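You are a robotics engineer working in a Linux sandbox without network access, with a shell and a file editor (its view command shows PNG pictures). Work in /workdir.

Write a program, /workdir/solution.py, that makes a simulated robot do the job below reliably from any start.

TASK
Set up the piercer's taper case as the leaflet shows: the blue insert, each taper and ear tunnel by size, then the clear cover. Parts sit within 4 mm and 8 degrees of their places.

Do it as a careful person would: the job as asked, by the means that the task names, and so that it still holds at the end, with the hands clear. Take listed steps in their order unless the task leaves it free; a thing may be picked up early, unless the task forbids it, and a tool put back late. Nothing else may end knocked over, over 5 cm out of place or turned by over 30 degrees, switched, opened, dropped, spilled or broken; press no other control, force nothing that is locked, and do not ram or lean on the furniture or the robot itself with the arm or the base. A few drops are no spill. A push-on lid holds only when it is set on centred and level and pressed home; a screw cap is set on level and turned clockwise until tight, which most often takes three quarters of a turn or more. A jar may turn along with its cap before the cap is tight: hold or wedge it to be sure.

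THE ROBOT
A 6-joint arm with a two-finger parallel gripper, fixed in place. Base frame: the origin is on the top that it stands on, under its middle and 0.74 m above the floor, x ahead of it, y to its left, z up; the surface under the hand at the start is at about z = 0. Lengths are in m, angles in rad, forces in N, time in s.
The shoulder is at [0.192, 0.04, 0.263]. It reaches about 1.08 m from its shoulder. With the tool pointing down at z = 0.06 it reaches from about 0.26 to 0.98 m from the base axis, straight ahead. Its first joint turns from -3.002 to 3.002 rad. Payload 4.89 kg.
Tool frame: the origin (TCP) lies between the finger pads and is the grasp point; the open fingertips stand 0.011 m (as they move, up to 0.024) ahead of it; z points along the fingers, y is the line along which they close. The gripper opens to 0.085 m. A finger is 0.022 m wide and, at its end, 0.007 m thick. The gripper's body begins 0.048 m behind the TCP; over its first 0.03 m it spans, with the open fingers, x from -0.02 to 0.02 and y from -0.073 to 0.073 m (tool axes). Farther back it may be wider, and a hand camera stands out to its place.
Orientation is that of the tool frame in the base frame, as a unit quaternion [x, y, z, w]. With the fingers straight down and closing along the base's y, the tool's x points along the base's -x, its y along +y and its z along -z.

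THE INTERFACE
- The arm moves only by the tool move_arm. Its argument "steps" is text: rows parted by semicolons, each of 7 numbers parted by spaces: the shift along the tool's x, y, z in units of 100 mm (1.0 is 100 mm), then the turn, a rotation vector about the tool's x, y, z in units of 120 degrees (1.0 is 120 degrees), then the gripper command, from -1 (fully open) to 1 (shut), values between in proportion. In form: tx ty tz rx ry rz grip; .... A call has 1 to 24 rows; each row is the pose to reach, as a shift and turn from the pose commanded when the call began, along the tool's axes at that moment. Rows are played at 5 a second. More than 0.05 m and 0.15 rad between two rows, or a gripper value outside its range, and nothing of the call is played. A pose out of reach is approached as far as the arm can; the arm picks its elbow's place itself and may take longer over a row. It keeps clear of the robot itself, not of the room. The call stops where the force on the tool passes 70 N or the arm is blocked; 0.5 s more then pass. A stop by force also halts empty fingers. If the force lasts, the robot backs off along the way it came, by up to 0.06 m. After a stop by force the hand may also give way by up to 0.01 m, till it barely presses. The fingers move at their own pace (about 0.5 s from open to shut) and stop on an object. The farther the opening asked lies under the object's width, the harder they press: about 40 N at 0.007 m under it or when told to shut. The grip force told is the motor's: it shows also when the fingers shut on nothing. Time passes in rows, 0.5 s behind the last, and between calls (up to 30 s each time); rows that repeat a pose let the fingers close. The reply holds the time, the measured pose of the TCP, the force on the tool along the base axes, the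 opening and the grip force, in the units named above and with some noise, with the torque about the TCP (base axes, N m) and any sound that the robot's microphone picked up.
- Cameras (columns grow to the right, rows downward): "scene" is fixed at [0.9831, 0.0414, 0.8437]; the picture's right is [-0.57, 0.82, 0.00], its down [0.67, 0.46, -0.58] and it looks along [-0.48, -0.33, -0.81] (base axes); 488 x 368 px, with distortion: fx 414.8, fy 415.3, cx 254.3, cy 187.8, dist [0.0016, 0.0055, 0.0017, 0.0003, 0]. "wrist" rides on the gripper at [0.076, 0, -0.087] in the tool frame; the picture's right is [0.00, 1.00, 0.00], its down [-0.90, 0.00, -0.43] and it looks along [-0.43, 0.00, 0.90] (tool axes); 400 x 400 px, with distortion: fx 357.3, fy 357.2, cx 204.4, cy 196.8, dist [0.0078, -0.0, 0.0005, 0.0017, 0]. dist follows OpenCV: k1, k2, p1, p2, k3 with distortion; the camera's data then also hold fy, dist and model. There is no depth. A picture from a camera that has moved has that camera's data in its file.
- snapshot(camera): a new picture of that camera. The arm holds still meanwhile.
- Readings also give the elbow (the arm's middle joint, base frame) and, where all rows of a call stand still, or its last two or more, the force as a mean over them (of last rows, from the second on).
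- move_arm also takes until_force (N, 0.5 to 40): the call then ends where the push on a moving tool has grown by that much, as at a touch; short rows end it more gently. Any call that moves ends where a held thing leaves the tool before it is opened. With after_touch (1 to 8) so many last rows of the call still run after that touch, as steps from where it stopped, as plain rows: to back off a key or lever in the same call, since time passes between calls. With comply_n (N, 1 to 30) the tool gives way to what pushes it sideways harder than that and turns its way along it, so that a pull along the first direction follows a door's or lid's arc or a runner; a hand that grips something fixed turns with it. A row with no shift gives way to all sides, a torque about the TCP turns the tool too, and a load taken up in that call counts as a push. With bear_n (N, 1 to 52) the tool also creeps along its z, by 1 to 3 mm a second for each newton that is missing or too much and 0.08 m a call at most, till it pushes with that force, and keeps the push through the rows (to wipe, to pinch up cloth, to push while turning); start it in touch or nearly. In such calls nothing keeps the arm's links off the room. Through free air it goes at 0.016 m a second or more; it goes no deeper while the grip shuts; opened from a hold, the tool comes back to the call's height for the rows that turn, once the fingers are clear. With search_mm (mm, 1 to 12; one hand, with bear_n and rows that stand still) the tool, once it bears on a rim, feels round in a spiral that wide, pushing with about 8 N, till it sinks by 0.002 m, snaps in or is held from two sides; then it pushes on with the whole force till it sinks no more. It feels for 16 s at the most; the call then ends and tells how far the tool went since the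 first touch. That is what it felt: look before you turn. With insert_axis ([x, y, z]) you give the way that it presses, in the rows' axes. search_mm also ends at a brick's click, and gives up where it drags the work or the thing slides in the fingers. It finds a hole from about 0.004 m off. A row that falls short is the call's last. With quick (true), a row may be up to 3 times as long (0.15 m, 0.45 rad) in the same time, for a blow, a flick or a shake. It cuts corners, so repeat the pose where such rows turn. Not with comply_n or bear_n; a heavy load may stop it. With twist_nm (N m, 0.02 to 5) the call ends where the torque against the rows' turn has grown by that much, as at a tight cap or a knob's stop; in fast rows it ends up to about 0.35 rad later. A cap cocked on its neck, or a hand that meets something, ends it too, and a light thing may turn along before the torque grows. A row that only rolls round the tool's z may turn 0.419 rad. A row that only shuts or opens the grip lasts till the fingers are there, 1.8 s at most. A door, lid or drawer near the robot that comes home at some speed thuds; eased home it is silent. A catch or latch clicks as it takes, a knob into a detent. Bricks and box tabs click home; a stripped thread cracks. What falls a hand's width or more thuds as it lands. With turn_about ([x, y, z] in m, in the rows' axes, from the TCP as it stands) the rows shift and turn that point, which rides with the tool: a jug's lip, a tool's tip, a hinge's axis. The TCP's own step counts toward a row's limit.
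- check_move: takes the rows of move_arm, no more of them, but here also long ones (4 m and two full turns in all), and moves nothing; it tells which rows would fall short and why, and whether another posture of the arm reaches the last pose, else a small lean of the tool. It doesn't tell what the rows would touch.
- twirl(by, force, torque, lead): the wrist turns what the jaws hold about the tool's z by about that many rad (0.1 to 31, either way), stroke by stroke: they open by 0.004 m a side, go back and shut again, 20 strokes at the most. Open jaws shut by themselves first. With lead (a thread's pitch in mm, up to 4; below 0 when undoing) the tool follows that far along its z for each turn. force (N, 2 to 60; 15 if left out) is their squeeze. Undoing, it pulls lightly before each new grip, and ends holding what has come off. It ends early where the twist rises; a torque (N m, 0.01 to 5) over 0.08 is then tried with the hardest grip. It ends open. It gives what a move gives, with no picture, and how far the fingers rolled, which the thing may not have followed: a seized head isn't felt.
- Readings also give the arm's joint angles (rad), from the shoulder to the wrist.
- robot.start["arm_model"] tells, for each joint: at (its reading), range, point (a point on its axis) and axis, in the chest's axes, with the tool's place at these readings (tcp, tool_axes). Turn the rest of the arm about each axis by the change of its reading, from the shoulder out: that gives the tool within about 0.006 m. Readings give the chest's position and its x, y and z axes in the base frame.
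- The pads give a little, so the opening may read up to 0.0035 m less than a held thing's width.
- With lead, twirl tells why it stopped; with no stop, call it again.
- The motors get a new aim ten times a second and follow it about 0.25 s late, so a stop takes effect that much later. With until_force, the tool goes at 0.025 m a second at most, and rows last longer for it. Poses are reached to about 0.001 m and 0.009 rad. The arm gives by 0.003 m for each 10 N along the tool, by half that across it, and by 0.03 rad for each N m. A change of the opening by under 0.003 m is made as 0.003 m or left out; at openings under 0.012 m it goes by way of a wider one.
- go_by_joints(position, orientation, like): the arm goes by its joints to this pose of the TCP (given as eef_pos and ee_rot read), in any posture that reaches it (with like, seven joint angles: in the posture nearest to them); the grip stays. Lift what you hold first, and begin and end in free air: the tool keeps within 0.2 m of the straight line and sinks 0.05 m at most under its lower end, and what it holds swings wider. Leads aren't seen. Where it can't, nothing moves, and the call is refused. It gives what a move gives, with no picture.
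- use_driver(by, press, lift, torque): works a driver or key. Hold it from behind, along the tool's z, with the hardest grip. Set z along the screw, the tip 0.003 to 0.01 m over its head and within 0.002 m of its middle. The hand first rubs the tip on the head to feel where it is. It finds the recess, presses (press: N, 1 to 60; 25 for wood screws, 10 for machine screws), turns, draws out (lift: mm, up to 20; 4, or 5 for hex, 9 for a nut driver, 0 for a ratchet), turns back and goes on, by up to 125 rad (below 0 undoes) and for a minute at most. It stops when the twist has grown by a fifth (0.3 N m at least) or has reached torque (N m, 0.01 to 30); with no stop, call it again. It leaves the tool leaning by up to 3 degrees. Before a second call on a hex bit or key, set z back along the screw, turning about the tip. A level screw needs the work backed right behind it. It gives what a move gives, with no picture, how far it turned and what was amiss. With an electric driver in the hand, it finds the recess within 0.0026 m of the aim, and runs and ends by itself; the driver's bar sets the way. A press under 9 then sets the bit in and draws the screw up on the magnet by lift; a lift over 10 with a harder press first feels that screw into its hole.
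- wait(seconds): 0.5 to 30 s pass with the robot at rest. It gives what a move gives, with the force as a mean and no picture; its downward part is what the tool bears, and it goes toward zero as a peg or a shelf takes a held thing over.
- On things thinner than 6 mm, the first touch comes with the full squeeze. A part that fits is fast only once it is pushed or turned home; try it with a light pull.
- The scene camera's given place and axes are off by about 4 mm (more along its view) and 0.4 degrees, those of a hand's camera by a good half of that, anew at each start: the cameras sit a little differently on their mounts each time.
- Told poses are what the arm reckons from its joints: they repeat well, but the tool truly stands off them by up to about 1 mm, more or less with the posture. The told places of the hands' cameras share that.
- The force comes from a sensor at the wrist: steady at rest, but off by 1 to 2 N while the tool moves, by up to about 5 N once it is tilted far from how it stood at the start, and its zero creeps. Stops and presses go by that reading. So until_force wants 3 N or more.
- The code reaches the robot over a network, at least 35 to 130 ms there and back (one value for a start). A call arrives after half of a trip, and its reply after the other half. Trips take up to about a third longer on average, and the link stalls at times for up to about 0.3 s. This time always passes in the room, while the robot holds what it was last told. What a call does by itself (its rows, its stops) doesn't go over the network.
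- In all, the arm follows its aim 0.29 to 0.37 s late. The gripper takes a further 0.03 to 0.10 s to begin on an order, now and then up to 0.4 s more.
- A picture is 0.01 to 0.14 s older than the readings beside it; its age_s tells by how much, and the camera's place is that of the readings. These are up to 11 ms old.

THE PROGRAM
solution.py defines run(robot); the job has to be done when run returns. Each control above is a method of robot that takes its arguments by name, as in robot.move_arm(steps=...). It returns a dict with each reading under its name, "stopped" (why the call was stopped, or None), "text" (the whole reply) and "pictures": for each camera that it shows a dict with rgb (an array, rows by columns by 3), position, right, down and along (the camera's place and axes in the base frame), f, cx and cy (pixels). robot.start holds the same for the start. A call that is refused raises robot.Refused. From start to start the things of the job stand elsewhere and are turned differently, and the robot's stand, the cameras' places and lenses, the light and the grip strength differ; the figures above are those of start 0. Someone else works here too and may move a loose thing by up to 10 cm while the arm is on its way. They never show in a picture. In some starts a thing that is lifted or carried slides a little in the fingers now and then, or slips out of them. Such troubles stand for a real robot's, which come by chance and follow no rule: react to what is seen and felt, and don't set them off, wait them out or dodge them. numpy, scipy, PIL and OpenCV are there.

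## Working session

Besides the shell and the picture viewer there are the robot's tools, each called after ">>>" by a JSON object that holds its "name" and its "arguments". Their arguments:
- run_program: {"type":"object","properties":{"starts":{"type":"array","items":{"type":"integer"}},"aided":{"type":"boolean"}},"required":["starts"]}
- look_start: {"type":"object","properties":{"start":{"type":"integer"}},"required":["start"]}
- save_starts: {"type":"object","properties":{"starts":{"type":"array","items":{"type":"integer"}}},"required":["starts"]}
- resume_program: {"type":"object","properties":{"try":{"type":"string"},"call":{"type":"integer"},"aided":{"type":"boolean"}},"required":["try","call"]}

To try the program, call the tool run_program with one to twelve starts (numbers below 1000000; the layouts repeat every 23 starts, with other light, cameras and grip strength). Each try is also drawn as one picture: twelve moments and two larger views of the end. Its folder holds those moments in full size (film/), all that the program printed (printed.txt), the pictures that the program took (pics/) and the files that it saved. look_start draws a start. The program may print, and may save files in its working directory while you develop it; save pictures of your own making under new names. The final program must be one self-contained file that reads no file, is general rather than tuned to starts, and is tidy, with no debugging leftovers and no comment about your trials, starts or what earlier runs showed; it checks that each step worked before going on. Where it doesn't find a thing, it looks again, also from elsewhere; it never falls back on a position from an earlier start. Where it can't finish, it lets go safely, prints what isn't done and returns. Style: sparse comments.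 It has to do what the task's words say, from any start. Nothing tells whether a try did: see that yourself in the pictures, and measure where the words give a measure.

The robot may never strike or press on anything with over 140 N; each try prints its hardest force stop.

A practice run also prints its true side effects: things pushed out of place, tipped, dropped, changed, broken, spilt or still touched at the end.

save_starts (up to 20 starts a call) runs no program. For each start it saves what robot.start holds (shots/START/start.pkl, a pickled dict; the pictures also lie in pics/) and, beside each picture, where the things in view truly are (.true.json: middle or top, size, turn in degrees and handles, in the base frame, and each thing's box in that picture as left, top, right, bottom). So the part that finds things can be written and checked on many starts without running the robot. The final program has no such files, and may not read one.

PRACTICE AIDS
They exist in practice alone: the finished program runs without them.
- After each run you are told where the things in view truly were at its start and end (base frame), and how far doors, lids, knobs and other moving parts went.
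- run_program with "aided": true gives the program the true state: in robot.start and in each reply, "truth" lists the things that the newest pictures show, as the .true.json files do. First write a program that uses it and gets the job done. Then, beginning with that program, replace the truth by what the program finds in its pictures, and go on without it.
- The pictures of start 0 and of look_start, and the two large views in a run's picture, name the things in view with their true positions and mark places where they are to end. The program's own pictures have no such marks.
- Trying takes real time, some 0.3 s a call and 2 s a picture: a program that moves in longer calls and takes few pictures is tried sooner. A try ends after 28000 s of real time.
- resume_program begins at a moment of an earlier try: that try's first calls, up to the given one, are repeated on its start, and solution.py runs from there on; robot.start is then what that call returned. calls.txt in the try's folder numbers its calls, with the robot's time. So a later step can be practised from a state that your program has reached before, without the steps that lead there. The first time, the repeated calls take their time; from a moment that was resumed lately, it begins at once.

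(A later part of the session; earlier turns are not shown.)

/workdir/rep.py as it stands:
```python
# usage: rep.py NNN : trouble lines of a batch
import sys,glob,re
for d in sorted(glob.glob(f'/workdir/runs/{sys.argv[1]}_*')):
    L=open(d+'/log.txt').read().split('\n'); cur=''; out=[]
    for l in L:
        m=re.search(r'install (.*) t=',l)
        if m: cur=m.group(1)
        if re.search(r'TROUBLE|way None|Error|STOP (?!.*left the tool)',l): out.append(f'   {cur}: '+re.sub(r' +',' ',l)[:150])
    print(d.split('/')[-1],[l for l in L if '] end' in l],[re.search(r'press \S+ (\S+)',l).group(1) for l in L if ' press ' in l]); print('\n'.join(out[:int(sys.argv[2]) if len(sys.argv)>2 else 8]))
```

>>> {"name": "run_program", "arguments": {"starts": [17,2,15,22,8,16,23,25,26,28,29,35], "aided": true}}

```text
start 17: the program ran to its end; ended at 1243 s after 604 calls; force stops 0; side effects: none; picture: runs/020_start17/film.png
truly, at the start (base frame, m): taper case middle [0.645, -0.21, 0.007], turned 171.0 degrees; taper insert middle [0.641, -0.356, 0.008], turned -177.0 degrees; taper middle [0.923, -0.178, 0.041], turned 148.0 degrees; ear tunnel middle [0.41, -0.228, 0.014], turned -180.0 degrees; taper middle [0.845, -0.197, 0.042], turned 148.0 degrees; ear tunnel middle [0.47, -0.092, 0.008], turned -87.0 degrees; taper middle [0.939, -0.257, 0.044], turned 148.0 degrees; ear tunnel middle [0.353, -0.058, 0.008], turned -98.0 degrees; taper middle [0.97, -0.208, 0.045], turned 148.0 degrees; ear tunnel middle [0.3, -0.175, 0.008], turned 57.0 degrees; taper middle [0.892, -0.227, 0.047], turned 148.0 degrees; ear tunnel middle [0.463, -0.263, 0.011], turned -122.0 degrees; taper middle [0.857, -0.131, 0.048], turned 23.0 degrees; ear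 tunnel middle [0.393, -0.035, 0.008], turned 21.0 degrees; case cover middle [0.399, -0.403, 0.058], turned 178.0 degrees; drip board middle [0.41, -0.201, 0.003], turned -180.0 degrees
truly, at the end (base frame, m): taper case middle [0.644, -0.21, 0.007], turned 171.0 degrees; taper insert middle [0.641, -0.232, 0.012], turned 171.0 degrees; taper middle [0.728, -0.245, 0.039], turned 34.0 degrees; ear tunnel middle [0.735, -0.199, 0.012], turned -173.0 degrees; taper middle [0.696, -0.24, 0.04], turned 34.0 degrees; ear tunnel middle [0.703, -0.195, 0.012], turned -81.0 degrees; taper middle [0.663, -0.235, 0.042], turned 124.0 degrees; ear tunnel middle [0.67, -0.19, 0.012], turned -110.0 degrees; taper middle [0.628, -0.23, 0.043], turned 110.0 degrees; ear tunnel middle [0.635, -0.184, 0.012], turned 70.0 degrees; taper middle [0.592, -0.224, 0.045], turned 67.0 degrees; ear tunnel middle [0.598, -0.179, 0.012], turned 39.0 degrees; taper middle [0.556, -0.218, 0.046], turned -62.0 degrees; ear tunnel middle [0.562, -0.174, 0.012], turned 46.0 degrees; case cover middle [0.644, -0.209, 0.062], turned 171.0 degrees; drying rack middle [0.907, -0.203, 0.009], turned 148.0 degrees
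Trying again, as the load slipped.
Trying again, as the load slipped.
Trying again, as the 16 mm ear tunnel is no longer where it was.
The case is set up.

start 2: the program ran to its end; ended at 938 s after 492 calls; force stops 0; side effects: none; picture: runs/020_start2/film.png
truly, at the start (base frame, m): taper case middle [0.692, -0.198, 0.007], turned -180.0 degrees; taper insert middle [0.721, -0.336, 0.008], turned 177.0 degrees; taper middle [0.935, -0.232, 0.041], turned -144.0 degrees; ear tunnel middle [0.439, -0.244, 0.014], turned 179.0 degrees; taper middle [0.925, -0.312, 0.042], turned -144.0 degrees; taper middle [1.015, -0.245, 0.044], turned -144.0 degrees; ear tunnel middle [0.435, -0.035, 0.008], turned 42.0 degrees; taper middle [0.98, -0.199, 0.045], turned -144.0 degrees; taper middle [0.97, -0.279, 0.047], turned -144.0 degrees; ear tunnel middle [0.493, -0.245, 0.014], turned 179.0 degrees; taper middle [0.896, -0.02, 0.042], turned -28.0 degrees; ear tunnel middle [0.575, -0.016, 0.008], turned 169.0 degrees; case cover middle [0.383, -0.376, 0.058], turned 160.0 degrees; drip board middle [0.439, -0.217, 0.003], turned 179.0 degrees
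truly, at the end (base frame, m): taper case middle [0.689, -0.199, 0.007], turned -180.0 degrees; taper insert middle [0.69, -0.22, 0.012], turned -180.0 degrees; taper middle [0.779, -0.22, 0.039], turned 143.0 degrees; ear tunnel middle [0.778, -0.174, 0.012], turned -2.0 degrees; taper middle [0.747, -0.22, 0.04], turned 7.0 degrees; ear tunnel middle [0.746, -0.174, 0.012], turned -156.0 degrees; taper middle [0.712, -0.22, 0.042], turned 100.0 degrees; ear tunnel middle [0.711, -0.175, 0.012], turned 69.0 degrees; taper middle [0.677, -0.22, 0.043], turned -158.0 degrees; ear tunnel middle [0.677, -0.175, 0.012], turned -29.0 degrees; taper middle [0.641, -0.221, 0.045], turned -128.0 degrees; ear tunnel middle [0.64, -0.175, 0.012], turned 179.0 degrees; taper middle [0.604, -0.221, 0.046], turned -118.0 degrees; ear tunnel middle [0.603, -0.175, 0.012], turned -156.0 degrees; case cover middle [0.688, -0.198, 0.062], turned -180.0 degrees; drying rack middle [0.952, -0.255, 0.009], turned -144.0 degrees
The case is set up.

start 15: the program ran to its end; ended at 1228 s after 627 calls; force stops 0; side effects: none; picture: runs/020_start15/film.png
truly, at the start (base frame, m): taper case middle [0.616, -0.164, 0.007], turned 92.0 degrees; taper insert middle [0.646, -0.329, 0.008], turned 0.0 degrees; taper middle [0.932, -0.19, 0.041], turned 177.0 degrees; ear tunnel middle [0.509, -0.282, 0.008], turned 39.0 degrees; taper middle [0.873, -0.244, 0.042], turned 177.0 degrees; ear tunnel middle [0.497, -0.163, 0.01], turned -23.0 degrees; taper middle [0.984, -0.251, 0.044], turned 177.0 degrees; ear tunnel middle [0.31, -0.299, 0.008], turned 54.0 degrees; taper middle [0.988, -0.193, 0.045], turned 177.0 degrees; ear tunnel middle [0.385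, -0.255, 0.014], turned -94.0 degrees; taper middle [0.928, -0.248, 0.047], turned 177.0 degrees; ear tunnel middle [0.473, -0.211, 0.014], turned -58.0 degrees; taper middle [0.843, -0.126, 0.042], turned 117.0 degrees; ear tunnel middle [0.41, -0.146, 0.012], turned 113.0 degrees; case cover middle [0.443, -0.464, 0.058], turned 93.0 degrees; twine reel middle [0.29, -0.56, 0.03], turned 130.0 degrees
truly, at the end (base frame, m): taper case middle [0.615, -0.163, 0.007], turned 92.0 degrees; taper insert middle [0.593, -0.165, 0.012], turned 92.0 degrees; taper middle [0.597, -0.253, 0.039], turned 60.0 degrees; ear tunnel middle [0.643, -0.25, 0.012], turned 27.0 degrees; taper middle [0.595, -0.221, 0.04], turned 89.0 degrees; ear tunnel middle [0.641, -0.218, 0.012], turned 134.0 degrees; taper middle [0.595, -0.186, 0.042], turned -140.0 degrees; ear tunnel middle [0.64, -0.185, 0.012], turned 81.0 degrees; taper middle [0.592, -0.151, 0.043], turned 88.0 degrees; ear tunnel middle [0.638, -0.15, 0.012], turned -69.0 degrees; taper middle [0.591, -0.115, 0.045], turned -97.0 degrees; ear tunnel middle [0.637, -0.113, 0.012], turned -59.0 degrees; taper middle [0.59, -0.078, 0.046], turned -151.0 degrees; ear tunnel middle [0.635, -0.077, 0.012], turned -122.0 degrees; case cover middle [0.615, -0.163, 0.062], turned 92.0 degrees; drip board middle [0.411, -0.206, 0.003], turned -174.0 degrees
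Trying again, as the load slipped.
Trying again, as the 14 mm taper is no longer where it was.
The case is set up.

start 22: the program ran to its end; ended at 1554 s after 746 calls; force stops 0; side effects: none; picture: runs/020_start22/film.png
truly, at the start (base frame, m): taper case middle [0.684, -0.134, 0.007], turned 45.0 degrees; taper insert middle [0.691, -0.335, 0.008], turned 13.0 degrees; taper middle [0.923, -0.269, 0.041], turned -167.0 degrees; ear tunnel middle [0.46, -0.228, 0.014], turned 180.0 degrees; taper middle [0.882, -0.339, 0.042], turned -167.0 degrees; ear tunnel middle [0.499, -0.119, 0.008], turned -110.0 degrees; taper middle [0.991, -0.313, 0.044], turned -167.0 degrees; ear tunnel middle [0.412, -0.062, 0.008], turned 17.0 degrees; taper middle [0.977, -0.257, 0.045], turned -167.0 degrees; ear tunnel middle [0.386, -0.229, 0.014], turned -164.0 degrees; taper middle [0.936, -0.326, 0.047], turned -167.0 degrees; ear tunnel middle [0.514, -0.228, 0.014], turned 180.0 degrees; taper middle [0.864, -0.091, 0.042], turned 83.0 degrees; ear tunnel middle [0.513, -0.057, 0.008], turned 8.0 degrees; case cover middle [0.424, -0.335, 0.058], turned 178.0 degrees; twine reel middle [0.34, -0.56, 0.03], turned 130.0 degrees
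truly, at the end (base frame, m): taper case middle [0.684, -0.134, 0.007], turned 45.0 degrees; taper insert middle [0.669, -0.119, 0.012], turned 45.0 degrees; taper middle [0.607, -0.181, 0.039], turned 179.0 degrees; ear tunnel middle [0.639, -0.213, 0.012], turned 30.0 degrees; taper middle [0.629, -0.159, 0.04], turned 89.0 degrees; ear tunnel middle [0.662, -0.191, 0.012], turned -153.0 degrees; taper middle [0.654, -0.135, 0.042], turned -34.0 degrees; ear tunnel middle [0.685, -0.166, 0.012], turned 174.0 degrees; taper middle [0.677, -0.11, 0.043], turned 74.0 degrees; ear tunnel middle [0.71, -0.142, 0.012], turned 113.0 degrees; taper middle [0.703, -0.083, 0.045], turned 30.0 degrees; ear tunnel middle [0.735, -0.116, 0.012], turned 75.0 degrees; taper middle [0.729, -0.057, 0.046], turned -6.0 degrees; ear tunnel middle [0.761, -0.089, 0.012], turned 13.0 degrees; case cover middle [0.683, -0.135, 0.062], turned -134.0 degrees; drying rack middle [0.93, -0.298, 0.009], turned -167.0 degrees
Trying again, as the load slipped.
Trying again, as the 14 mm ear tunnel is no longer where it was.
Trying again, as the load slipped.
Trying again, as the 16 mm ear tunnel is no longer where it was.
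The case is set up.

start 8: the program ran to its end; ended at 1345 s after 686 calls; force stops 0; side effects: none; picture: runs/020_start8/film.png
truly, at the start (base frame, m): taper case middle [0.664, -0.157, 0.007], turned 85.0 degrees; taper insert middle [0.7, -0.325, 0.008], turned -180.0 degrees; taper middle [0.962, -0.177, 0.041], turned 170.0 degrees; ear tunnel middle [0.46, -0.228, 0.014], turned -180.0 degrees; taper middle [0.897, -0.225, 0.042], turned 170.0 degrees; ear tunnel middle [0.536, -0.084, 0.008], turned 117.0 degrees; taper middle [1.007, -0.244, 0.044], turned 170.0 degrees; ear tunnel middle [0.363, -0.209, 0.008], turned 97.0 degrees; taper middle [1.017, -0.187, 0.045], turned 170.0 degrees; ear tunnel middle [0.348, -0.16, 0.008], turned -119.0 degrees; taper middle [0.952, -0.235, 0.047], turned 170.0 degrees; ear tunnel middle [0.514, -0.228, 0.014], turned -180.0 degrees; taper middle [0.813, -0.135, 0.042], turned -102.0 degrees; ear tunnel middle [0.487, -0.025, 0.008], turned -84.0 degrees; case cover middle [0.439, -0.393, 0.058], turned 157.0 degrees; twine reel middle [0.34, -0.56, 0.03], turned 130.0 degrees
truly, at the end (base frame, m): taper case middle [0.663, -0.154, 0.007], turned 85.0 degrees; taper insert middle [0.642, -0.153, 0.012], turned 85.0 degrees; taper middle [0.635, -0.24, 0.039], turned -134.0 degrees; ear tunnel middle [0.679, -0.244, 0.012], turned -4.0 degrees; taper middle [0.636, -0.208, 0.04], turned -105.0 degrees; ear tunnel middle [0.683, -0.212, 0.012], turned 113.0 degrees; taper middle [0.64, -0.175, 0.042], turned 8.0 degrees; ear tunnel middle [0.685, -0.178, 0.012], turned 1.0 degrees; taper middle [0.642, -0.139, 0.043], turned 120.0 degrees; ear tunnel middle [0.688, -0.143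, 0.012], turned -98.0 degrees; taper middle [0.645, -0.104, 0.045], turned 75.0 degrees; ear tunnel middle [0.69, -0.107, 0.012], turned 150.0 degrees; taper middle [0.649, -0.067, 0.046], turned 164.0 degrees; ear tunnel middle [0.694, -0.07, 0.012], turned -54.0 degrees; case cover middle [0.663, -0.154, 0.062], turned 85.0 degrees; drip board middle [0.46, -0.199, 0.003], turned -180.0 degrees
Trying again, as the insert is no longer where it was.
Trying again, as the load slipped.
The case is set up.

start 16: the program ran to its end; ended at 1149 s after 576 calls; force stops 0; side effects: none; picture: runs/020_start16/film.png
truly, at the start (base frame, m): taper case middle [0.564, -0.11, 0.007], turned -89.0 degrees; taper insert middle [0.585, -0.341, 0.008], turned 168.0 degrees; taper middle [0.858, -0.295, 0.041], turned 157.0 degrees; ear tunnel middle [0.35, -0.189, 0.014], turned 76.0 degrees; taper middle [0.784, -0.327, 0.042], turned 157.0 degrees; ear tunnel middle [0.383, -0.079, 0.007], turned 0.0 degrees; taper middle [0.887, -0.371, 0.044], turned 157.0 degrees; ear tunnel middle [0.306, -0.272, 0.008], turned -12.0 degrees; taper middle [0.909, -0.317, 0.045], turned 157.0 degrees; ear tunnel middle [0.288, -0.161, 0.014], turned 46.0 degrees; taper middle [0.835, -0.349, 0.047], turned 157.0 degrees; ear tunnel middle [0.415, -0.177, 0.014], turned 176.0 degrees; taper middle [0.733, -0.122, 0.042], turned 28.0 degrees; ear tunnel middle [0.351, -0.088, 0.013], turned -149.0 degrees; case cover middle [0.309, -0.367, 0.058], turned 1.0 degrees; drip board middle [0.363, -0.146, 0.003], turned 176.0 degrees
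truly, at the end (base frame, m): taper case middle [0.564, -0.111, 0.007], turned -88.0 degrees; taper insert middle [0.586, -0.111, 0.012], turned -89.0 degrees; taper middle [0.583, -0.023, 0.039], turned -127.0 degrees; ear tunnel middle [0.537, -0.024, 0.012], turned 47.0 degrees; taper middle [0.585, -0.055, 0.04], turned 68.0 degrees; ear tunnel middle [0.538, -0.056, 0.012], turned 96.0 degrees; taper middle [0.585, -0.088, 0.042], turned 37.0 degrees; ear tunnel middle [0.539, -0.089, 0.012], turned 54.0 degrees; taper middle [0.587, -0.124, 0.043], turned -112.0 degrees; ear tunnel middle [0.54, -0.124, 0.012], turned -28.0 degrees; taper middle [0.587, -0.16, 0.045], turned -112.0 degrees; ear tunnel middle [0.541, -0.16, 0.012], turned 154.0 degrees; taper middle [0.587, -0.196, 0.046], turned 119.0 degrees; ear tunnel middle [0.542, -0.198, 0.012], turned -12.0 degrees; case cover middle [0.564, -0.11, 0.062], turned -89.0 degrees; drip board middle [0.363, -0.146, 0.003], turned 176.0 degrees
The case is set up.

start 23: the program ran to its end; ended at 1223 s after 636 calls; force stops 0; side effects: none; picture: runs/020_start23/film.png
truly, at the start (base frame, m): taper case middle [0.568, -0.205, 0.007], turned 174.0 degrees; taper insert middle [0.554, -0.331, 0.008], turned 173.0 degrees; taper middle [0.826, -0.278, 0.041], turned 180.0 degrees; taper middle [0.77, -0.336, 0.042], turned 180.0 degrees; ear tunnel middle [0.391, -0.222, 0.014], turned 112.0 degrees; taper middle [0.882, -0.336, 0.044], turned 180.0 degrees; ear tunnel middle [0.256, -0.073, 0.008], turned -42.0 degrees; taper middle [0.882, -0.278, 0.045], turned 180.0 degrees; ear tunnel middle [0.253, -0.284, 0.011], turned -114.0 degrees; taper middle [0.826,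 -0.336, 0.047], turned 180.0 degrees; ear tunnel middle [0.398, -0.136, 0.008], turned -43.0 degrees; taper middle [0.607, -0.085, 0.042], turned 74.0 degrees; ear tunnel middle [0.431, -0.056, 0.008], turned -114.0 degrees; case cover middle [0.27, -0.367, 0.058], turned 179.0 degrees; drip board middle [0.317, -0.226, 0.003], turned 177.0 degrees
truly, at the end (base frame, m): taper case middle [0.56, -0.204, 0.007], turned 174.0 degrees; taper insert middle [0.558, -0.225, 0.012], turned 173.0 degrees; taper middle [0.645, -0.235, 0.039], turned -52.0 degrees; ear tunnel middle [0.65, -0.19, 0.012], turned 170.0 degrees; taper middle [0.613, -0.232, 0.04], turned -52.0 degrees; ear tunnel middle [0.618, -0.186, 0.012], turned 107.0 degrees; taper middle [0.579, -0.228, 0.042], turned -64.0 degrees; ear tunnel middle [0.585, -0.182, 0.012], turned 31.0 degrees; taper middle [0.544, -0.224, 0.043], turned -97.0 degrees; ear tunnel middle [0.55, -0.179, 0.012], turned 50.0 degrees; taper middle [0.509, -0.22, 0.045], turned -97.0 degrees; ear tunnel middle [0.514, -0.174, 0.012], turned -90.0 degrees; taper middle [0.472, -0.215, 0.046], turned 157.0 degrees; ear tunnel middle [0.478, -0.171, 0.012], turned -86.0 degrees; case cover middle [0.561, -0.203, 0.062], turned 174.0 degrees; drying rack middle [0.826, -0.307, 0.009], turned 180.0 degrees
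Trying again, as the load slipped.
Trying again, as the load slipped.
The case is set up.

start 25: the program ran to its end; ended at 1032 s after 516 calls; force stops 0; side effects: none; picture: runs/020_start25/film.png
truly, at the start (base frame, m): taper case middle [0.692, -0.198, 0.007], turned -180.0 degrees; taper insert middle [0.721, -0.336, 0.008], turned 177.0 degrees; taper middle [0.935, -0.232, 0.041], turned -144.0 degrees; ear tunnel middle [0.439, -0.244, 0.014], turned 179.0 degrees; taper middle [0.925, -0.312, 0.042], turned -144.0 degrees; ear tunnel middle [0.494, -0.191, 0.014], turned 179.0 degrees; taper middle [1.015, -0.245, 0.044], turned -144.0 degrees; ear tunnel middle [0.435, -0.035, 0.008], turned 42.0 degrees; taper middle [0.98, -0.199, 0.045], turned -144.0 degrees; ear tunnel middle [0.378, -0.216, 0.014], turned -53.0 degrees; taper middle [0.97, -0.279, 0.047], turned -144.0 degrees; ear tunnel middle [0.493, -0.245, 0.014], turned 179.0 degrees; taper middle [0.896, -0.02, 0.042], turned -28.0 degrees; ear tunnel middle [0.575, -0.016, 0.008], turned 169.0 degrees; case cover middle [0.383, -0.376, 0.058], turned 160.0 degrees
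truly, at the end (base frame, m): taper case middle [0.69, -0.198, 0.007], turned -180.0 degrees; taper insert middle [0.691, -0.22, 0.012], turned -180.0 degrees; taper middle [0.779, -0.22, 0.039], turned 142.0 degrees; ear tunnel middle [0.778, -0.174, 0.012], turned -18.0 degrees; taper middle [0.747, -0.22, 0.04], turned 7.0 degrees; ear tunnel middle [0.746, -0.174, 0.012], turned 149.0 degrees; taper middle [0.712, -0.22, 0.042], turned -83.0 degrees; ear tunnel middle [0.712, -0.174, 0.012], turned 18.0 degrees; taper middle [0.677, -0.22, 0.043], turned -98.0 degrees; ear tunnel middle [0.677, -0.175, 0.012], turned -47.0 degrees; taper middle [0.642, -0.22, 0.045], turned -113.0 degrees; ear tunnel middle [0.641, -0.174, 0.012], turned -155.0 degrees; taper middle [0.605, -0.22, 0.046], turned 62.0 degrees; ear tunnel middle [0.604, -0.174, 0.012], turned -156.0 degrees; case cover middle [0.689, -0.198, 0.062], turned -180.0 degrees; drying rack middle [0.952, -0.255, 0.009], turned -144.0 degrees
Trying again, as the 16 mm ear tunnel is no longer where it was.
The case is set up.

start 26: the program ran to its end; ended at 1117 s after 546 calls; force stops 0; side effects: none; picture: runs/020_start26/film.png
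truly, at the start (base frame, m): taper case middle [0.705, -0.111, 0.007], turned 43.0 degrees; taper insert middle [0.723, -0.286, 0.008], turned -4.0 degrees; taper middle [0.959, -0.188, 0.041], turned 165.0 degrees; ear tunnel middle [0.409, -0.245, 0.014], turned 101.0 degrees; taper middle [0.891, -0.23, 0.042], turned 165.0 degrees; ear tunnel middle [0.529, -0.124, 0.008], turned 74.0 degrees; taper middle [0.999, -0.258, 0.044], turned 165.0 degrees; ear tunnel middle [0.463, 0.027, 0.008], turned -24.0 degrees; taper middle [1.014, -0.202, 0.045], turned 165.0 degrees; ear tunnel middle [0.322, -0.226, 0.008], turned -177.0 degrees; taper middle [0.945, -0.244, 0.047], turned 165.0 degrees; ear tunnel middle [0.498, -0.231, 0.014], turned -83.0 degrees; taper middle [0.896, -0.096, 0.042], turned -83.0 degrees; ear tunnel middle [0.419, -0.177, 0.014], turned 136.0 degrees; case cover middle [0.425, -0.39, 0.058], turned 162.0 degrees; drip board middle [0.428, -0.218, 0.003], turned -177.0 degrees
truly, at the end (base frame, m): taper case middle [0.705, -0.11, 0.007], turned 43.0 degrees; taper insert middle [0.691, -0.095, 0.012], turned 43.0 degrees; taper middle [0.626, -0.154, 0.039], turned -14.0 degrees; ear tunnel middle [0.658, -0.188, 0.012], turned 85.0 degrees; taper middle [0.65, -0.133, 0.04], turned -92.0 degrees; ear tunnel middle [0.681, -0.165, 0.012], turned -11.0 degrees; taper middle [0.675, -0.109, 0.042], turned 28.0 degrees; ear tunnel middle [0.706, -0.142, 0.012], turned -71.0 degrees; taper middle [0.701, -0.085, 0.043], turned 13.0 degrees; ear tunnel middle [0.732, -0.119, 0.012], turned 126.0 degrees; taper middle [0.726, -0.061, 0.045], turned -137.0 degrees; ear tunnel middle [0.757, -0.094, 0.012], turned -125.0 degrees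; taper middle [0.754, -0.036, 0.046], turned -38.0 degrees; ear tunnel middle [0.785, -0.068, 0.012], turned 160.0 degrees; case cover middle [0.706, -0.11, 0.062], turned -137.0 degrees; drying rack middle [0.952, -0.216, 0.009], turned 165.0 degrees
The case is set up.

start 28: the program ran to its end; ended at 1048 s after 557 calls; force stops 0; side effects: none; picture: runs/020_start28/film.png
truly, at the start (base frame, m): taper case middle [0.604, -0.132, 0.007], turned 139.0 degrees; taper insert middle [0.603, -0.327, 0.008], turned 178.0 degrees; taper middle [0.851, -0.229, 0.041], turned -172.0 degrees; ear tunnel middle [0.311, -0.252, 0.014], turned 28.0 degrees; taper middle [0.803, -0.294, 0.042], turned -172.0 degrees; ear tunnel middle [0.441, -0.134, 0.008], turned 66.0 degrees; taper middle [0.914, -0.279, 0.044], turned -172.0 degrees; ear tunnel middle [0.309, -0.049, 0.008], turned -150.0 degrees; taper middle [0.906, -0.222, 0.045], turned -172.0 degrees; ear tunnel middle [0.235, -0.254, 0.009], turned -97.0 degrees; taper middle [0.858, -0.287, 0.047], turned -172.0 degrees; ear tunnel middle [0.422, -0.248, 0.011], turned -98.0 degrees; taper middle [0.824, -0.084, 0.042], turned 50.0 degrees; ear tunnel middle [0.365, -0.135, 0.008], turned 180.0 degrees; case cover middle [0.326, -0.379, 0.058], turned 11.0 degrees; drip board middle [0.334, -0.224, 0.003], turned 179.0 degrees
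truly, at the end (base frame, m): taper case middle [0.603, -0.132, 0.007], turned 139.0 degrees; taper insert middle [0.589, -0.149, 0.012], turned 139.0 degrees; taper middle [0.655, -0.206, 0.039], turned -76.0 degrees; ear tunnel middle [0.685, -0.172, 0.012], turned 32.0 degrees; taper middle [0.631, -0.186, 0.04], turned 101.0 degrees; ear tunnel middle [0.661, -0.15, 0.012], turned 71.0 degrees; taper middle [0.605, -0.163, 0.042], turned -93.0 degrees; ear tunnel middle [0.636, -0.129, 0.012], turned -86.0 degrees; taper middle [0.578, -0.14, 0.043], turned -79.0 degrees; ear tunnel middle [0.609, -0.105, 0.012], turned 39.0 degrees; taper middle [0.552, -0.117, 0.045], turned -79.0 degrees; ear tunnel middle [0.582, -0.082, 0.012], turned 110.0 degrees; taper middle [0.523, -0.092, 0.046], turned 144.0 degrees; ear tunnel middle [0.554, -0.057, 0.012], turned -141.0 degrees; case cover middle [0.603, -0.133, 0.062], turned -41.0 degrees; drying rack middle [0.854, -0.258, 0.009], turned -173.0 degrees
The case is set up.

start 29: the program ran to its end; ended at 1069 s after 530 calls; force stops 0; side effects: none; picture: runs/020_start29/film.png
truly, at the start (base frame, m): taper case middle [0.6, -0.157, 0.007], turned -180.0 degrees; taper insert middle [0.613, -0.279, 0.008], turned -164.0 degrees; taper middle [0.887, -0.202, 0.041], turned 163.0 degrees; ear tunnel middle [0.334, -0.169, 0.014], turned 121.0 degrees; taper middle [0.816, -0.24, 0.042], turned 163.0 degrees; ear tunnel middle [0.509, -0.032, 0.008], turned -129.0 degrees; taper middle [0.923, -0.274, 0.044], turned 163.0 degrees; ear tunnel middle [0.193, -0.171, 0.008], turned 60.0 degrees; taper middle [0.94, -0.218, 0.045], turned 163.0 degrees; ear tunnel middle [0.299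, -0.184, 0.014], turned -142.0 degrees; taper middle [0.87, -0.257, 0.047], turned 163.0 degrees; ear tunnel middle [0.409, -0.191, 0.012], turned -4.0 degrees; taper middle [0.771, 0.019, 0.042], turned -79.0 degrees; ear tunnel middle [0.374, -0.103, 0.014], turned -62.0 degrees; case cover middle [0.278, -0.35, 0.058], turned -5.0 degrees; drip board middle [0.354, -0.133, 0.003], turned -180.0 degrees
truly, at the end (base frame, m): taper case middle [0.599, -0.157, 0.007], turned -180.0 degrees; taper insert middle [0.599, -0.179, 0.012], turned -180.0 degrees; taper middle [0.686, -0.178, 0.039], turned 43.0 degrees; ear tunnel middle [0.686, -0.133, 0.012], turned 17.0 degrees; taper middle [0.655, -0.179, 0.04], turned 43.0 degrees; ear tunnel middle [0.655, -0.133, 0.012], turned -103.0 degrees; taper middle [0.622, -0.179, 0.042], turned 43.0 degrees; ear tunnel middle [0.621, -0.133, 0.012], turned -135.0 degrees; taper middle [0.586, -0.178, 0.043], turned 103.0 degrees; ear tunnel middle [0.586, -0.133, 0.012], turned -140.0 degrees; taper middle [0.55, -0.179, 0.045], turned 88.0 degrees; ear tunnel middle [0.55, -0.133, 0.012], turned 148.0 degrees; taper middle [0.513, -0.179, 0.046], turned -169.0 degrees; ear tunnel middle [0.513, -0.133, 0.012], turned -13.0 degrees; case cover middle [0.599, -0.157, 0.062], turned 0.0 degrees; drying rack middle [0.878, -0.229, 0.009], turned 163.0 degrees
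Trying again, as something is in the way.
The case is set up.

start 35: the program ran to its end; ended at 1035 s after 526 calls; force stops 0; side effects: none; picture: runs/020_start35/film.png
truly, at the start (base frame, m): taper case middle [0.521, -0.085, 0.007], turned -106.0 degrees; taper insert middle [0.501, -0.294, 0.008], turned -171.0 degrees; taper middle [0.76, -0.251, 0.041], turned -170.0 degrees; ear tunnel middle [0.27, -0.262, 0.014], turned -19.0 degrees; taper middle [0.715, -0.317, 0.042], turned -170.0 degrees; ear tunnel middle [0.398, -0.041, 0.008], turned -96.0 degrees; taper middle [0.825, -0.298, 0.044], turned -170.0 degrees; ear tunnel middle [0.125, -0.276, 0.008], turned -7.0 degrees; taper middle [0.815, -0.241, 0.045], turned -170.0 degrees; ear tunnel middle [0.236, -0.284, 0.014], turned -164.0 degrees; taper middle [0.77, -0.308, 0.047], turned -170.0 degrees; ear tunnel middle [0.34, -0.253, 0.014], turned -164.0 degrees; taper middle [0.678, -0.058, 0.042], turned -126.0 degrees; ear tunnel middle [0.273, -0.069, 0.008], turned 176.0 degrees; case cover middle [0.294, -0.452, 0.058], turned -88.0 degrees; leaflet middle [0.663, -0.496, 0.133], turned -173.0 degrees
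truly, at the end (base frame, m): taper case middle [0.522, -0.085, 0.007], turned -106.0 degrees; taper insert middle [0.544, -0.091, 0.012], turned -107.0 degrees; taper middle [0.569, -0.007, 0.039], turned 38.0 degrees; ear tunnel middle [0.524, 0.006, 0.012], turned -36.0 degrees; taper middle [0.559, -0.038, 0.04], turned -96.0 degrees; ear tunnel middle [0.515, -0.024, 0.012], turned -143.0 degrees; taper middle [0.549, -0.071, 0.042], turned 39.0 degrees; ear tunnel middle [0.505, -0.057, 0.012], turned -114.0 degrees; taper middle [0.54, -0.104, 0.043], turned -96.0 degrees; ear tunnel middle [0.495, -0.09, 0.012], turned -159.0 degrees; taper middle [0.529, -0.138, 0.045], turned -82.0 degrees; ear tunnel middle [0.485, -0.124, 0.012], turned 174.0 degrees; taper middle [0.519, -0.174, 0.046], turned -37.0 degrees; ear tunnel middle [0.475, -0.16, 0.012], turned -21.0 degrees; case cover middle [0.522, -0.084, 0.062], turned -106.0 degrees; drip board middle [0.28, -0.242, 0.003], turned -164.0 degrees
Trying again, as the 20 mm ear tunnel is no longer where it was.
The case is set up.
```

```bash
cd /workdir && python3 rep.py 020; ls runs/020_start23; grep -h "TRUTH" runs/020_start{22,23,29,35,25,17}/log.txt | cut -c1-130 | head -50
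```

```text
020_start15 ['[627] end 1228.3 cpu=85'] ['-1.0', '-0.1']
   14 mm taper: [158] TROUBLE in place : the load slipped w 0.0 at [ 714.4 -204.8 148.5]
   14 mm taper: [184] TROUBLE in pick : the 14 mm taper is no longer where it was w 26.7 at [ 723.4 -232.2 59.2]
020_start16 ['[576] end 1148.9 cpu=82'] ['-2.2', '0.3']

020_start17 ['[604] end 1243.1 cpu=85'] ['-1.8', '-0.2']
   16 mm ear tunnel: [367] TROUBLE in place : the load slipped w 18.6 at [ 323.3 -176.1 131.7]
   16 mm ear tunnel: [368] TROUBLE in set_down : the load slipped w 0.0 at [ 392.3 -146.1 131.5]
   16 mm ear tunnel: [400] TROUBLE in pick : the 16 mm ear tunnel is no longer where it was w 27.4 at [393.9 -54.1 65. ]
020_start2 ['[492] end 937.5 cpu=85'] ['-2.0', '0.2']

020_start22 ['[746] end 1553.7 cpu=122'] ['-0.2', '-0.2']
   14 mm taper: [189] TROUBLE in place : the load slipped w 0.0 at [ 854. -240.4 123.9]
   14 mm ear tunnel: [461] TROUBLE in pick : the 14 mm ear tunnel is no longer where it was w 28.5 at [412.3 -62.2 61.9]
   16 mm ear tunnel: [522] TROUBLE in place : the load slipped w 0.0 at [ 457.3 -209.7 130.5]
   16 mm ear tunnel: [548] TROUBLE in pick : the 16 mm ear tunnel is no longer where it was w 30.9 at [410.2 -24.4 64. ]
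020_start23 ['[636] end 1222.9 cpu=80'] ['-6.5', '4.0', '3.9', '3.5', '3.5', '3.5', '3.3', '-0.9']
   18 mm ear tunnel: [422] TROUBLE in place : the load slipped w 0.0 at [ 422.3 -143.6 80.5]
   cover: [520] TROUBLE in place : the load slipped w 0.0 at [ 270.9 -366.8 202.5]
020_start25 ['[516] end 1031.5 cpu=91'] ['-1.9', '-0.3']
   16 mm ear tunnel: [363] TROUBLE in pick : the 16 mm ear tunnel is no longer where it was w 30.7 at [ 378.3 -215.5 67.1]
020_start26 ['[546] end 1116.5 cpu=67'] ['-1.7', '0.4']

020_start28 ['[557] end 1047.6 cpu=75'] ['-0.3', '-0.2']

020_start29 ['[530] end 1068.9 cpu=70'] ['-1.1', '-0.1']
   14 mm ear tunnel: [335] STOP None | ["out of reach, approached as far as the arm can: row 18 (row 18: the arm would meet the robot's body; short by 0.006 m and 0.0 rad)
   14 mm ear tunnel: [335] TROUBLE in pick : something is in the way w 28.5 at [ 193.2 -174.8 78.9]
020_start35 ['[526] end 1034.9 cpu=71'] ['-1.6', '0.0']
   20 mm ear tunnel: [434] TROUBLE in pick : the 20 mm ear tunnel is no longer where it was w 34.4 at [277.4 -71.8 60.9]
020_start8 ['[686] end 1345.3 cpu=102'] ['-1.1', '0.2']
   insert: [50] TROUBLE in pick : the insert is no longer where it was w 49.2 at [ 700.5 -326.8 60.6]
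   14 mm taper: [180] TROUBLE in place : the load slipped w 0.0 at [ 726. -190.3 149.4]
calls.txt
film
film.png
log.txt
pics
printed.txt
shots.pkl
solution.py
[190] TRUTH 14 mm taper moved [0.902, -0.232, 0.01] -> [0.96, -0.028, 0.008] tilt 90
[191] TRUTH 14 mm taper moved [0.96, -0.028, 0.008] -> [0.976, 0.03, 0.008] tilt 90
[460]   TRUTH 14 mm ear tunnel moved [0.412, -0.062, 0.008] -> [0.47, -0.056, 0.008] tilt 0
[523] TRUTH 16 mm ear tunnel moved [0.404, -0.028, 0.01] -> [0.404, -0.025, 0.009] tilt 90
[675]   TRUTH 16 mm ear tunnel moved [0.6, -0.04, 0.017] -> [0.602, -0.037, 0.008] tilt 180
[675]   TRUTH 18 mm ear tunnel moved [0.514, -0.228, 0.014] -> [0.735, -0.116, 0.012] tilt 0
[675]   TRUTH 20 mm ear tunnel moved [0.513, -0.057, 0.008] -> [0.761, -0.089, 0.012] tilt 0
[631]  TRUTH 10 mm ear tunnel moved [0.658, -0.19, 0.012] -> [0.65, -0.19, 0.012] tilt 0
[362]   TRUTH 16 mm ear tunnel moved [0.378, -0.216, 0.014] -> [0.446, -0.215, 0.014] tilt 0
[368] TRUTH 20 mm ear tunnel moved [0.393, -0.035, 0.008] -> [0.394, -0.025, 0.008] tilt 0
[522]  TRUTH 16 mm ear tunnel moved [0.6, -0.06, 0.014] -> [0.602, -0.061, 0.008] tilt 180
```

```bash
cd /workdir && f(){ awk -F'[][]' -v a=$2 -v b=$3 '$2>=a && $2<=b' runs/020_start$1/log.txt | cut -c1-185; echo; }; f 23 50 72 | grep -v chose; f 23 520 640 | grep -v "search\|chose\|hold\|way \| settle" | head -50
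```

```text
[50]   track insert True q 0.89 (554.5,-330.6,7.5) yaw 173.4 tilt 0.0 err [ 0.5  0.4 -0.5] true yaw 173.0 tilt 0
[53]   opening 0.0 -> 38.0 37.6
[53]  place insert t=115.9 cpu=38
[53]   way (2, 'level 55')
[56]   hold slid 6.0 [-0.6 -0.  35.6] lean -0.0 w 38.0 (565.9,-225.8,57.0) yaw 174.6 tilt 0.3 err [ 0.9  0.2 -1. ] true yaw 174.0 tilt 2
[56]   track case True q 0.81 (568.3,-204.0,7.0) yaw 174.2 tilt 0.0 err [ 0.3  1.  -0. ] true yaw 174.0 tilt 0
[58]   hold slid 6.0 [-0.6 -0.  35.6] lean -0.0 w 38.0 (566.0,-226.0,51.2) yaw 174.0 tilt 0.3 err [ 1.  -0.  -0.8] true yaw 174.0 tilt 2
[58]   track case True q 0.81 (568.5,-204.1,7.0) yaw 174.2 tilt 0.0 err [ 0.5  0.9 -0. ] true yaw 174.0 tilt 0
[64]   tucked [-0.1, -0.7, -0.2] [0.2, -0.25, 0.04]
[65]   feel 4 off [-0.2 -0.1  0.9] mrad [ 5.9 -2.5  3.4] F [-1.2, -2.1, 1.9] T [0.19, -0.29, -0.06]
[67]   press 45 -6.5 [[-3.7, 2.8, 30.1], [2.5, -2.3, 4.7]]
[68]   opening 44.0 -> 44.4 0.0
[69]   released

[520]   STOP stopped in row 4: the held thing left the tool; the commanded pose is now the measured one | [] F [-0.8, -0.6, -1.6] T [0.08, -0.12, -0.01]
[520]   TROUBLE in place : the load slipped w 0.0 at [ 270.9 -366.8  202.5]
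[521] opening 14.0 -> 14.0 0.1
[521] released
[521] review t=1001.2 cpu=75
[527]  located case (568.2,-204.1,7.0) yaw 174.2 tilt 0.0 err [0.2 0.9 0. ] true yaw 174.0 tilt 0
[533]  track insert True q 0.60 (565.5,-227.2,11.5) yaw 174.5 tilt 0.0 err [-0.5 -0.2 -0.5] true yaw 174.0 tilt 0
[533]  seated 10 mm taper True q 0.55 (652.9,-235.6,38.7) tilt 1 err [-0.1  0.4 -0.3] true tilt 0 off [0.2 0.5 0. ]
[533]  track insert True q 0.61 (565.5,-227.2,11.5) yaw 174.5 tilt 0.0 err [-0.5 -0.2 -0.5] true yaw 174.0 tilt 0
[533]  seated 12 mm taper True q 0.48 (621.1,-232.2,40.2) tilt 1 err [0.1 0.8 0.2] true tilt 0 off [0.  0.4 0.2]
[533]  track insert True q 0.61 (565.5,-227.2,11.5) yaw 174.5 tilt 0.0 err [-0.5 -0.2 -0.5] true yaw 174.0 tilt 0
[533]  seated 14 mm taper True q 0.43 (587.3,-229.1,41.5) tilt 1 err [ 0.3 -0.1 -0.5] true tilt 0 off [0.3 0.5 0.1]
[533]  track insert True q 0.61 (565.5,-227.2,11.5) yaw 174.5 tilt 0.0 err [-0.5 -0.2 -0.5] true yaw 174.0 tilt 0
[533]  seated 16 mm taper True q 0.34 (552.4,-225.6,42.8) tilt 1 err [ 0.4  0.4 -0.2] true tilt 0 off [ 0.4  0.4 -0. ]
[533]  track insert True q 0.61 (565.5,-227.2,11.5) yaw 174.5 tilt 0.0 err [-0.5 -0.2 -0.5] true yaw 174.0 tilt 0
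[533]  seated 18 mm taper True q 0.47 (516.8,-221.2,44.3) tilt 1 err [-0.2  0.8 -0.7] true tilt 0 off [ 0.3 -1.   0. ]
[533]  track insert True q 0.61 (565.5,-227.2,11.5) yaw 174.5 tilt 0.0 err [-0.5 -0.2 -0.5] true yaw 174.0 tilt 0
[533]  seated 20 mm taper True q 0.56 (479.2,-217.1,45.6) tilt 0 err [-0.8 -0.1 -0.4] true tilt 0 off [ 1.  -1.7 -0.1]
[533]  track case True q 0.82 (568.0,-204.4,7.0) yaw 174.2 tilt 0.0 err [ 0.   0.6 -0. ] true yaw 174.0 tilt 0
[533]  seated 10 mm ear tunnel True q 0.74 (657.8,-190.2,12.1) tilt 2 err [-0.2 -0.2  0.1] true tilt 0 off [0.1 1.  0.1]
[533]  track case True q 0.81 (568.0,-204.4,7.0) yaw 174.2 tilt 0.0 err [ 0.   0.6 -0. ] true yaw 174.0 tilt 0
[533]  seated 12 mm ear tunnel True q 0.69 (625.7,-186.3,12.2) tilt 2 err [0.7 0.7 0.2] true tilt 0 off [0.4 0.4 0.2]
[533]  track case True q 0.81 (568.0,-204.4,7.0) yaw 174.2 tilt 0.0 err [ 0.   0.6 -0. ] true yaw 174.0 tilt 0
[533]  seated 14 mm ear tunnel True q 0.61 (592.5,-182.8,12.1) tilt 1 err [0.5 0.2 0.1] true tilt 0 off [-0.2  0.3  0.1]
[533]  track case True q 0.81 (568.0,-204.4,7.0) yaw 174.2 tilt 0.0 err [ 0.   0.6 -0. ] true yaw 174.0 tilt 0
[533]  seated 16 mm ear tunnel True q 0.60 (558.0,-179.8,12.2) tilt 1 err [-0.   0.2  0.2] true tilt 0 off [-0.5  0.7  0.2]
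[533]  track case True q 0.81 (568.0,-204.4,7.0) yaw 174.2 tilt 0.0 err [ 0.   0.6 -0. ] true yaw 174.0 tilt 0
[533]  seated 18 mm ear tunnel True q 0.60 (521.8,-175.2,12.1) tilt 1 err [-0.2  0.8  0.1] true tilt 0 off [ 0.1 -0.3  0.1]
[533]  track case True q 0.81 (568.0,-204.4,7.0) yaw 174.2 tilt 0.0 err [ 0.   0.6 -0. ] true yaw 174.0 tilt 0
[533]  seated 20 mm ear tunnel True q 0.55 (485.4,-172.0,12.1) tilt 1 err [0.4 0.  0.1] true tilt 0 off [-0.4  0.2  0.1]
[533] install cover t=1019.8 cpu=78
[539]  located cover (269.6,-378.9,58.0) yaw -3.3 tilt 0.0 err [0.6 0.1 0. ] true yaw 177.0 tilt 0
[539]  pick cover t=1031.5 cpu=78
[542]   track cover True q 0.54 (270.2,-379.1,58.0) yaw -3.3 tilt 0.0 err [ 1.2 -0.1  0. ] true yaw 177.0 tilt 0
[545]   opening 0.0 -> 16.1 37.8
[545]  place cover t=1041.6 cpu=78
[550]   track case True q 0.73 (568.1,-204.0,7.0) yaw 174.1 tilt 0.0 err [ 0.1  1.  -0. ] true yaw 174.0 tilt 0
[552]   track case True q 0.70 (568.3,-204.2,7.0) yaw 174.1 tilt 0.0 err [ 0.3  0.8 -0. ] true yaw 174.0 tilt 0
[558]   tucked [-0.8, -0.4, -2.2] [0.03, 0.11, -0.02]
[559]   feel 4 off [-0.2  0.3  6.4] mrad [ 2.5 10.  -0.1] F [-1.3, -0.5, -2.7] T [0.1, -0.06, 0.01]
[561]   press 10 4.0 [[1.6, -0.2, 12.3], [1.3, -1.9, -2.6]]
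[563]   track case True q 0.70 (567.3,-204.3,7.0) yaw 174.1 tilt 0.0 err [ 0.3  0.7 -0. ] true yaw 174.0 tilt 0
[569]   tucked [3.3, -2.0, -4.6] [0.04, -0.38, 0.05]
[570]   feel 4 off [1.  0.4 5.1] mrad [-4.3 -5.7 -0.8] F [0.9, -0.9, -3.7] T [0.07, -0.25, 0.02]
[572]   press 10 3.9 [[-1.4, 1.0, 13.6], [1.7, -1.1, -3.5]]
[574]   track case True q 0.71 (566.0,-203.9,7.0) yaw 173.9 tilt 0.0 err [ 0.   1.1 -0. ] true yaw 174.0 tilt 0
[580]   tucked [0.4, -1.3, -4.0] [0.2, -0.26, 0.01]
[581]   feel 4 off [0.6 0.4 3.8] mrad [ 4.2  3.9 -3.7] F [0.1, -1.2, -3.8] T [0.19, -0.22, 0.01]
[583]   press 10 3.5 [[-0.8, -0.5, 12.0], [-0.3, -1.0, -3.1]]
[585]   track case True q 0.71 (565.7,-203.8,7.0) yaw 173.9 tilt 0.0 err [ 0.7  1.2 -0. ] true yaw 174.0 tilt 0
```

```bash
cd /workdir && f(){ awk -F'[][]' -v a=$2 -v b=$3 '$2>=a && $2<=b' runs/020_start$1/log.txt | cut -c1-175; echo; }; f 15 158 200 | grep -v "way \|search" | head -22; f 17 369 408 | grep -v "way \|search"| head -16; f 22 523 556 | grep -v "way \|search"| head -16; f 35 425 440| head; f 29 330 336
```

```text
[158]   STOP stopped in row 6: the held thing left the tool; the commanded pose is now the measured one | [] F [0.1, -0.8, -0.5] T [0.13, 0.08, 0.02]
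[158]   SOUND ['heard: thud']
[158]   TROUBLE in place : the load slipped w 0.0 at [ 714.4 -204.8  148.5]
[159] TRUTH 14 mm taper moved [0.714, -0.233, 0.011] -> [0.714, -0.236, 0.008] tilt 90
[159] opening 14.0 -> 13.9 0.0
[160] released
[160] install 14 mm taper t=328.8 cpu=42
[166]   settle 14 mm taper q -1.00 None
[179]   settle 14 mm taper q 0.69 (713.3,-236.4,7.9) tilt 90 err [-0.7 -0.4 -0.1] true tilt 90
[179]  located 14 mm taper (713.3,-236.4,7.9) tilt 90 err [-0.7 -0.4 -0.1] true tilt 90
[181]  track cover True q 0.58 (442.8,-463.9,58.0) yaw 93.3 tilt 0.0 err [-0.2  0.1  0. ] true yaw 93.0 tilt 0
[181]  pick 14 mm taper t=373.1 cpu=45
[181]   chose (723.6,-232.0,27.9) yaw 23 lean 10 gap 14.1
[183]   TRUTH 14 mm taper moved [0.714, -0.236, 0.008] -> [0.741, -0.162, 0.008] tilt 90
[184]   track 14 mm taper False q -0.00 (713.3,-236.4,7.9) tilt 90 err [-27.7 -74.4  -0.1] true tilt 90
[184]   TROUBLE in pick : the 14 mm taper is no longer where it was w 26.7 at [ 723.4 -232.2   59.2]
[184] install 14 mm taper t=382.7 cpu=46
[191]   settle 14 mm taper q -1.00 None

[369] opening 14.0 -> 14.1 0.0
[370] released
[370] install 16 mm ear tunnel t=762.8 cpu=61
[376]   settle 16 mm ear tunnel q -1.00 None
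[389]   settle 16 mm ear tunnel q 0.43 (391.9,-44.6,10.8) tilt 23 err [-0.1  3.4  0.8] true tilt 90
[395]   settle 16 mm ear tunnel q 0.59 (392.0,-47.8,9.8) tilt 88 err [-0.   0.2 -0.2] true tilt 90
[395]  located 16 mm ear tunnel (392.0,-47.8,9.8) tilt 88 err [-0.   0.2 -0.2] true tilt 90
[397]  track cover True q 0.51 (398.8,-403.2,58.0) yaw 177.8 tilt 0.0 err [-0.2 -0.2 -0. ] true yaw 178.0 tilt 0
[397]  pick 16 mm ear tunnel t=818.1 cpu=66
[397]   chose (393.5,-54.0,35.6) yaw 103 lean 30 gap 0.4
[400]   track 16 mm ear tunnel False q 0.28 (392.0,-47.8,9.8) tilt 88 err [-0.   0.2 -0.2] true tilt 90
[400]   TROUBLE in pick : the 16 mm ear tunnel is no longer where it was w 27.4 at [393.9 -54.1  65. ]
[400] install 16 mm ear tunnel t=826.9 cpu=66
[407]   settle 16 mm ear tunnel q 0.64 (392.0,-47.8,9.5) tilt 89 err [-0.   0.2 -0.5] true tilt 90
[407]  located 16 mm ear tunnel (392.0,-47.8,9.5) tilt 89 err [-0.   0.2 -0.5] true tilt 90

[523] TRUTH 16 mm ear tunnel moved [0.404, -0.028, 0.01] -> [0.404, -0.025, 0.009] tilt 90
[523] opening 14.0 -> 14.1 0.0
[524] released
[524] install 16 mm ear tunnel t=1085.3 cpu=98
[530]   settle 16 mm ear tunnel q -1.00 None
[543]   settle 16 mm ear tunnel q 0.68 (403.7,-25.7,9.0) tilt 88 err [-0.3 -0.7 -0. ] true tilt 90
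[543]  located 16 mm ear tunnel (403.7,-25.7,9.0) tilt 88 err [-0.3 -0.7 -0. ] true tilt 90
[545]  track cover True q 0.65 (423.2,-334.7,58.0) yaw 178.2 tilt 0.0 err [-0.8  0.3 -0. ] true yaw 178.0 tilt 0
[545]  pick 16 mm ear tunnel t=1130.5 cpu=102
[545]   chose (410.0,-24.8,26.9) yaw -171 lean 30 gap 14.1
[548]   track 16 mm ear tunnel False q 0.25 (403.7,-25.7,9.0) tilt 88 err [-0.3 -0.7 -0. ] true tilt 90
[548]   TROUBLE in pick : the 16 mm ear tunnel is no longer where it was w 30.9 at [410.2 -24.4  64. ]
[548] install 16 mm ear tunnel t=1138.9 cpu=102
[555]   settle 16 mm ear tunnel q 0.72 (403.8,-25.5,9.7) tilt 88 err [-0.2 -0.5  0.7] true tilt 90
[555]  located 16 mm ear tunnel (403.8,-25.5,9.7) tilt 88 err [-0.2 -0.5  0.7] true tilt 90

[428]   settle 20 mm ear tunnel q 0.79 (272.7,-69.1,8.0) tilt 0 err [-0.3 -0.1  0. ] true tilt 0
[428]  located 20 mm ear tunnel (272.7,-69.1,8.0) tilt 0 err [-0.3 -0.1  0. ] true tilt 0
[431]  track cover True q 0.73 (293.8,-452.5,58.0) yaw 92.1 tilt 0.0 err [-0.2 -0.5  0. ] true yaw -88.0 tilt 0
[431]  pick 20 mm ear tunnel t=861.9 cpu=64
[431]   chose (277.3,-71.8,27.6) yaw -210 lean 25 gap 15.3
[434]   track 20 mm ear tunnel False q 0.28 (272.7,-69.1,8.0) tilt 0 err [-0.3 -0.1  0. ] true tilt 0
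[434]   TROUBLE in pick : the 20 mm ear tunnel is no longer where it was w 34.4 at [277.4 -71.8  60.9]
[434] install 20 mm ear tunnel t=871.0 cpu=65

[331]   settle 14 mm ear tunnel q 0.74 (192.2,-170.2,8.0) tilt 0 err [-0.8  0.8  0. ] true tilt 0
[331]  located 14 mm ear tunnel (192.2,-170.2,8.0) tilt 0 err [-0.8  0.8  0. ] true tilt 0
[333]  track cover True q 0.58 (277.4,-348.9,58.0) yaw 174.5 tilt 0.0 err [-0.6  1.1 -0. ] true yaw -5.0 tilt 0
[333]  pick 14 mm ear tunnel t=681.9 cpu=53
[333]   chose (193.3,-174.4,27.7) yaw -75 lean -20 gap 10.4
[335]   STOP None | ["out of reach, approached as far as the arm can: row 18 (row 18: the arm would meet the robot's body; short by 0.006 m and 0.0 rad)"] F [1.0, -1.1, 0.0] T
[335]   feel 6 off [-0.1 -0.4 17.9] mrad [-1.4  1.8 -1.9] F [1.0, -1.1, 0.0] T [0.12, 0.14, 0.04]
[335]   TROUBLE in pick : something is in the way w 28.5 at [ 193.2 -174.8   78.9]
[335] install 14 mm ear tunnel t=689.7 cpu=53
```

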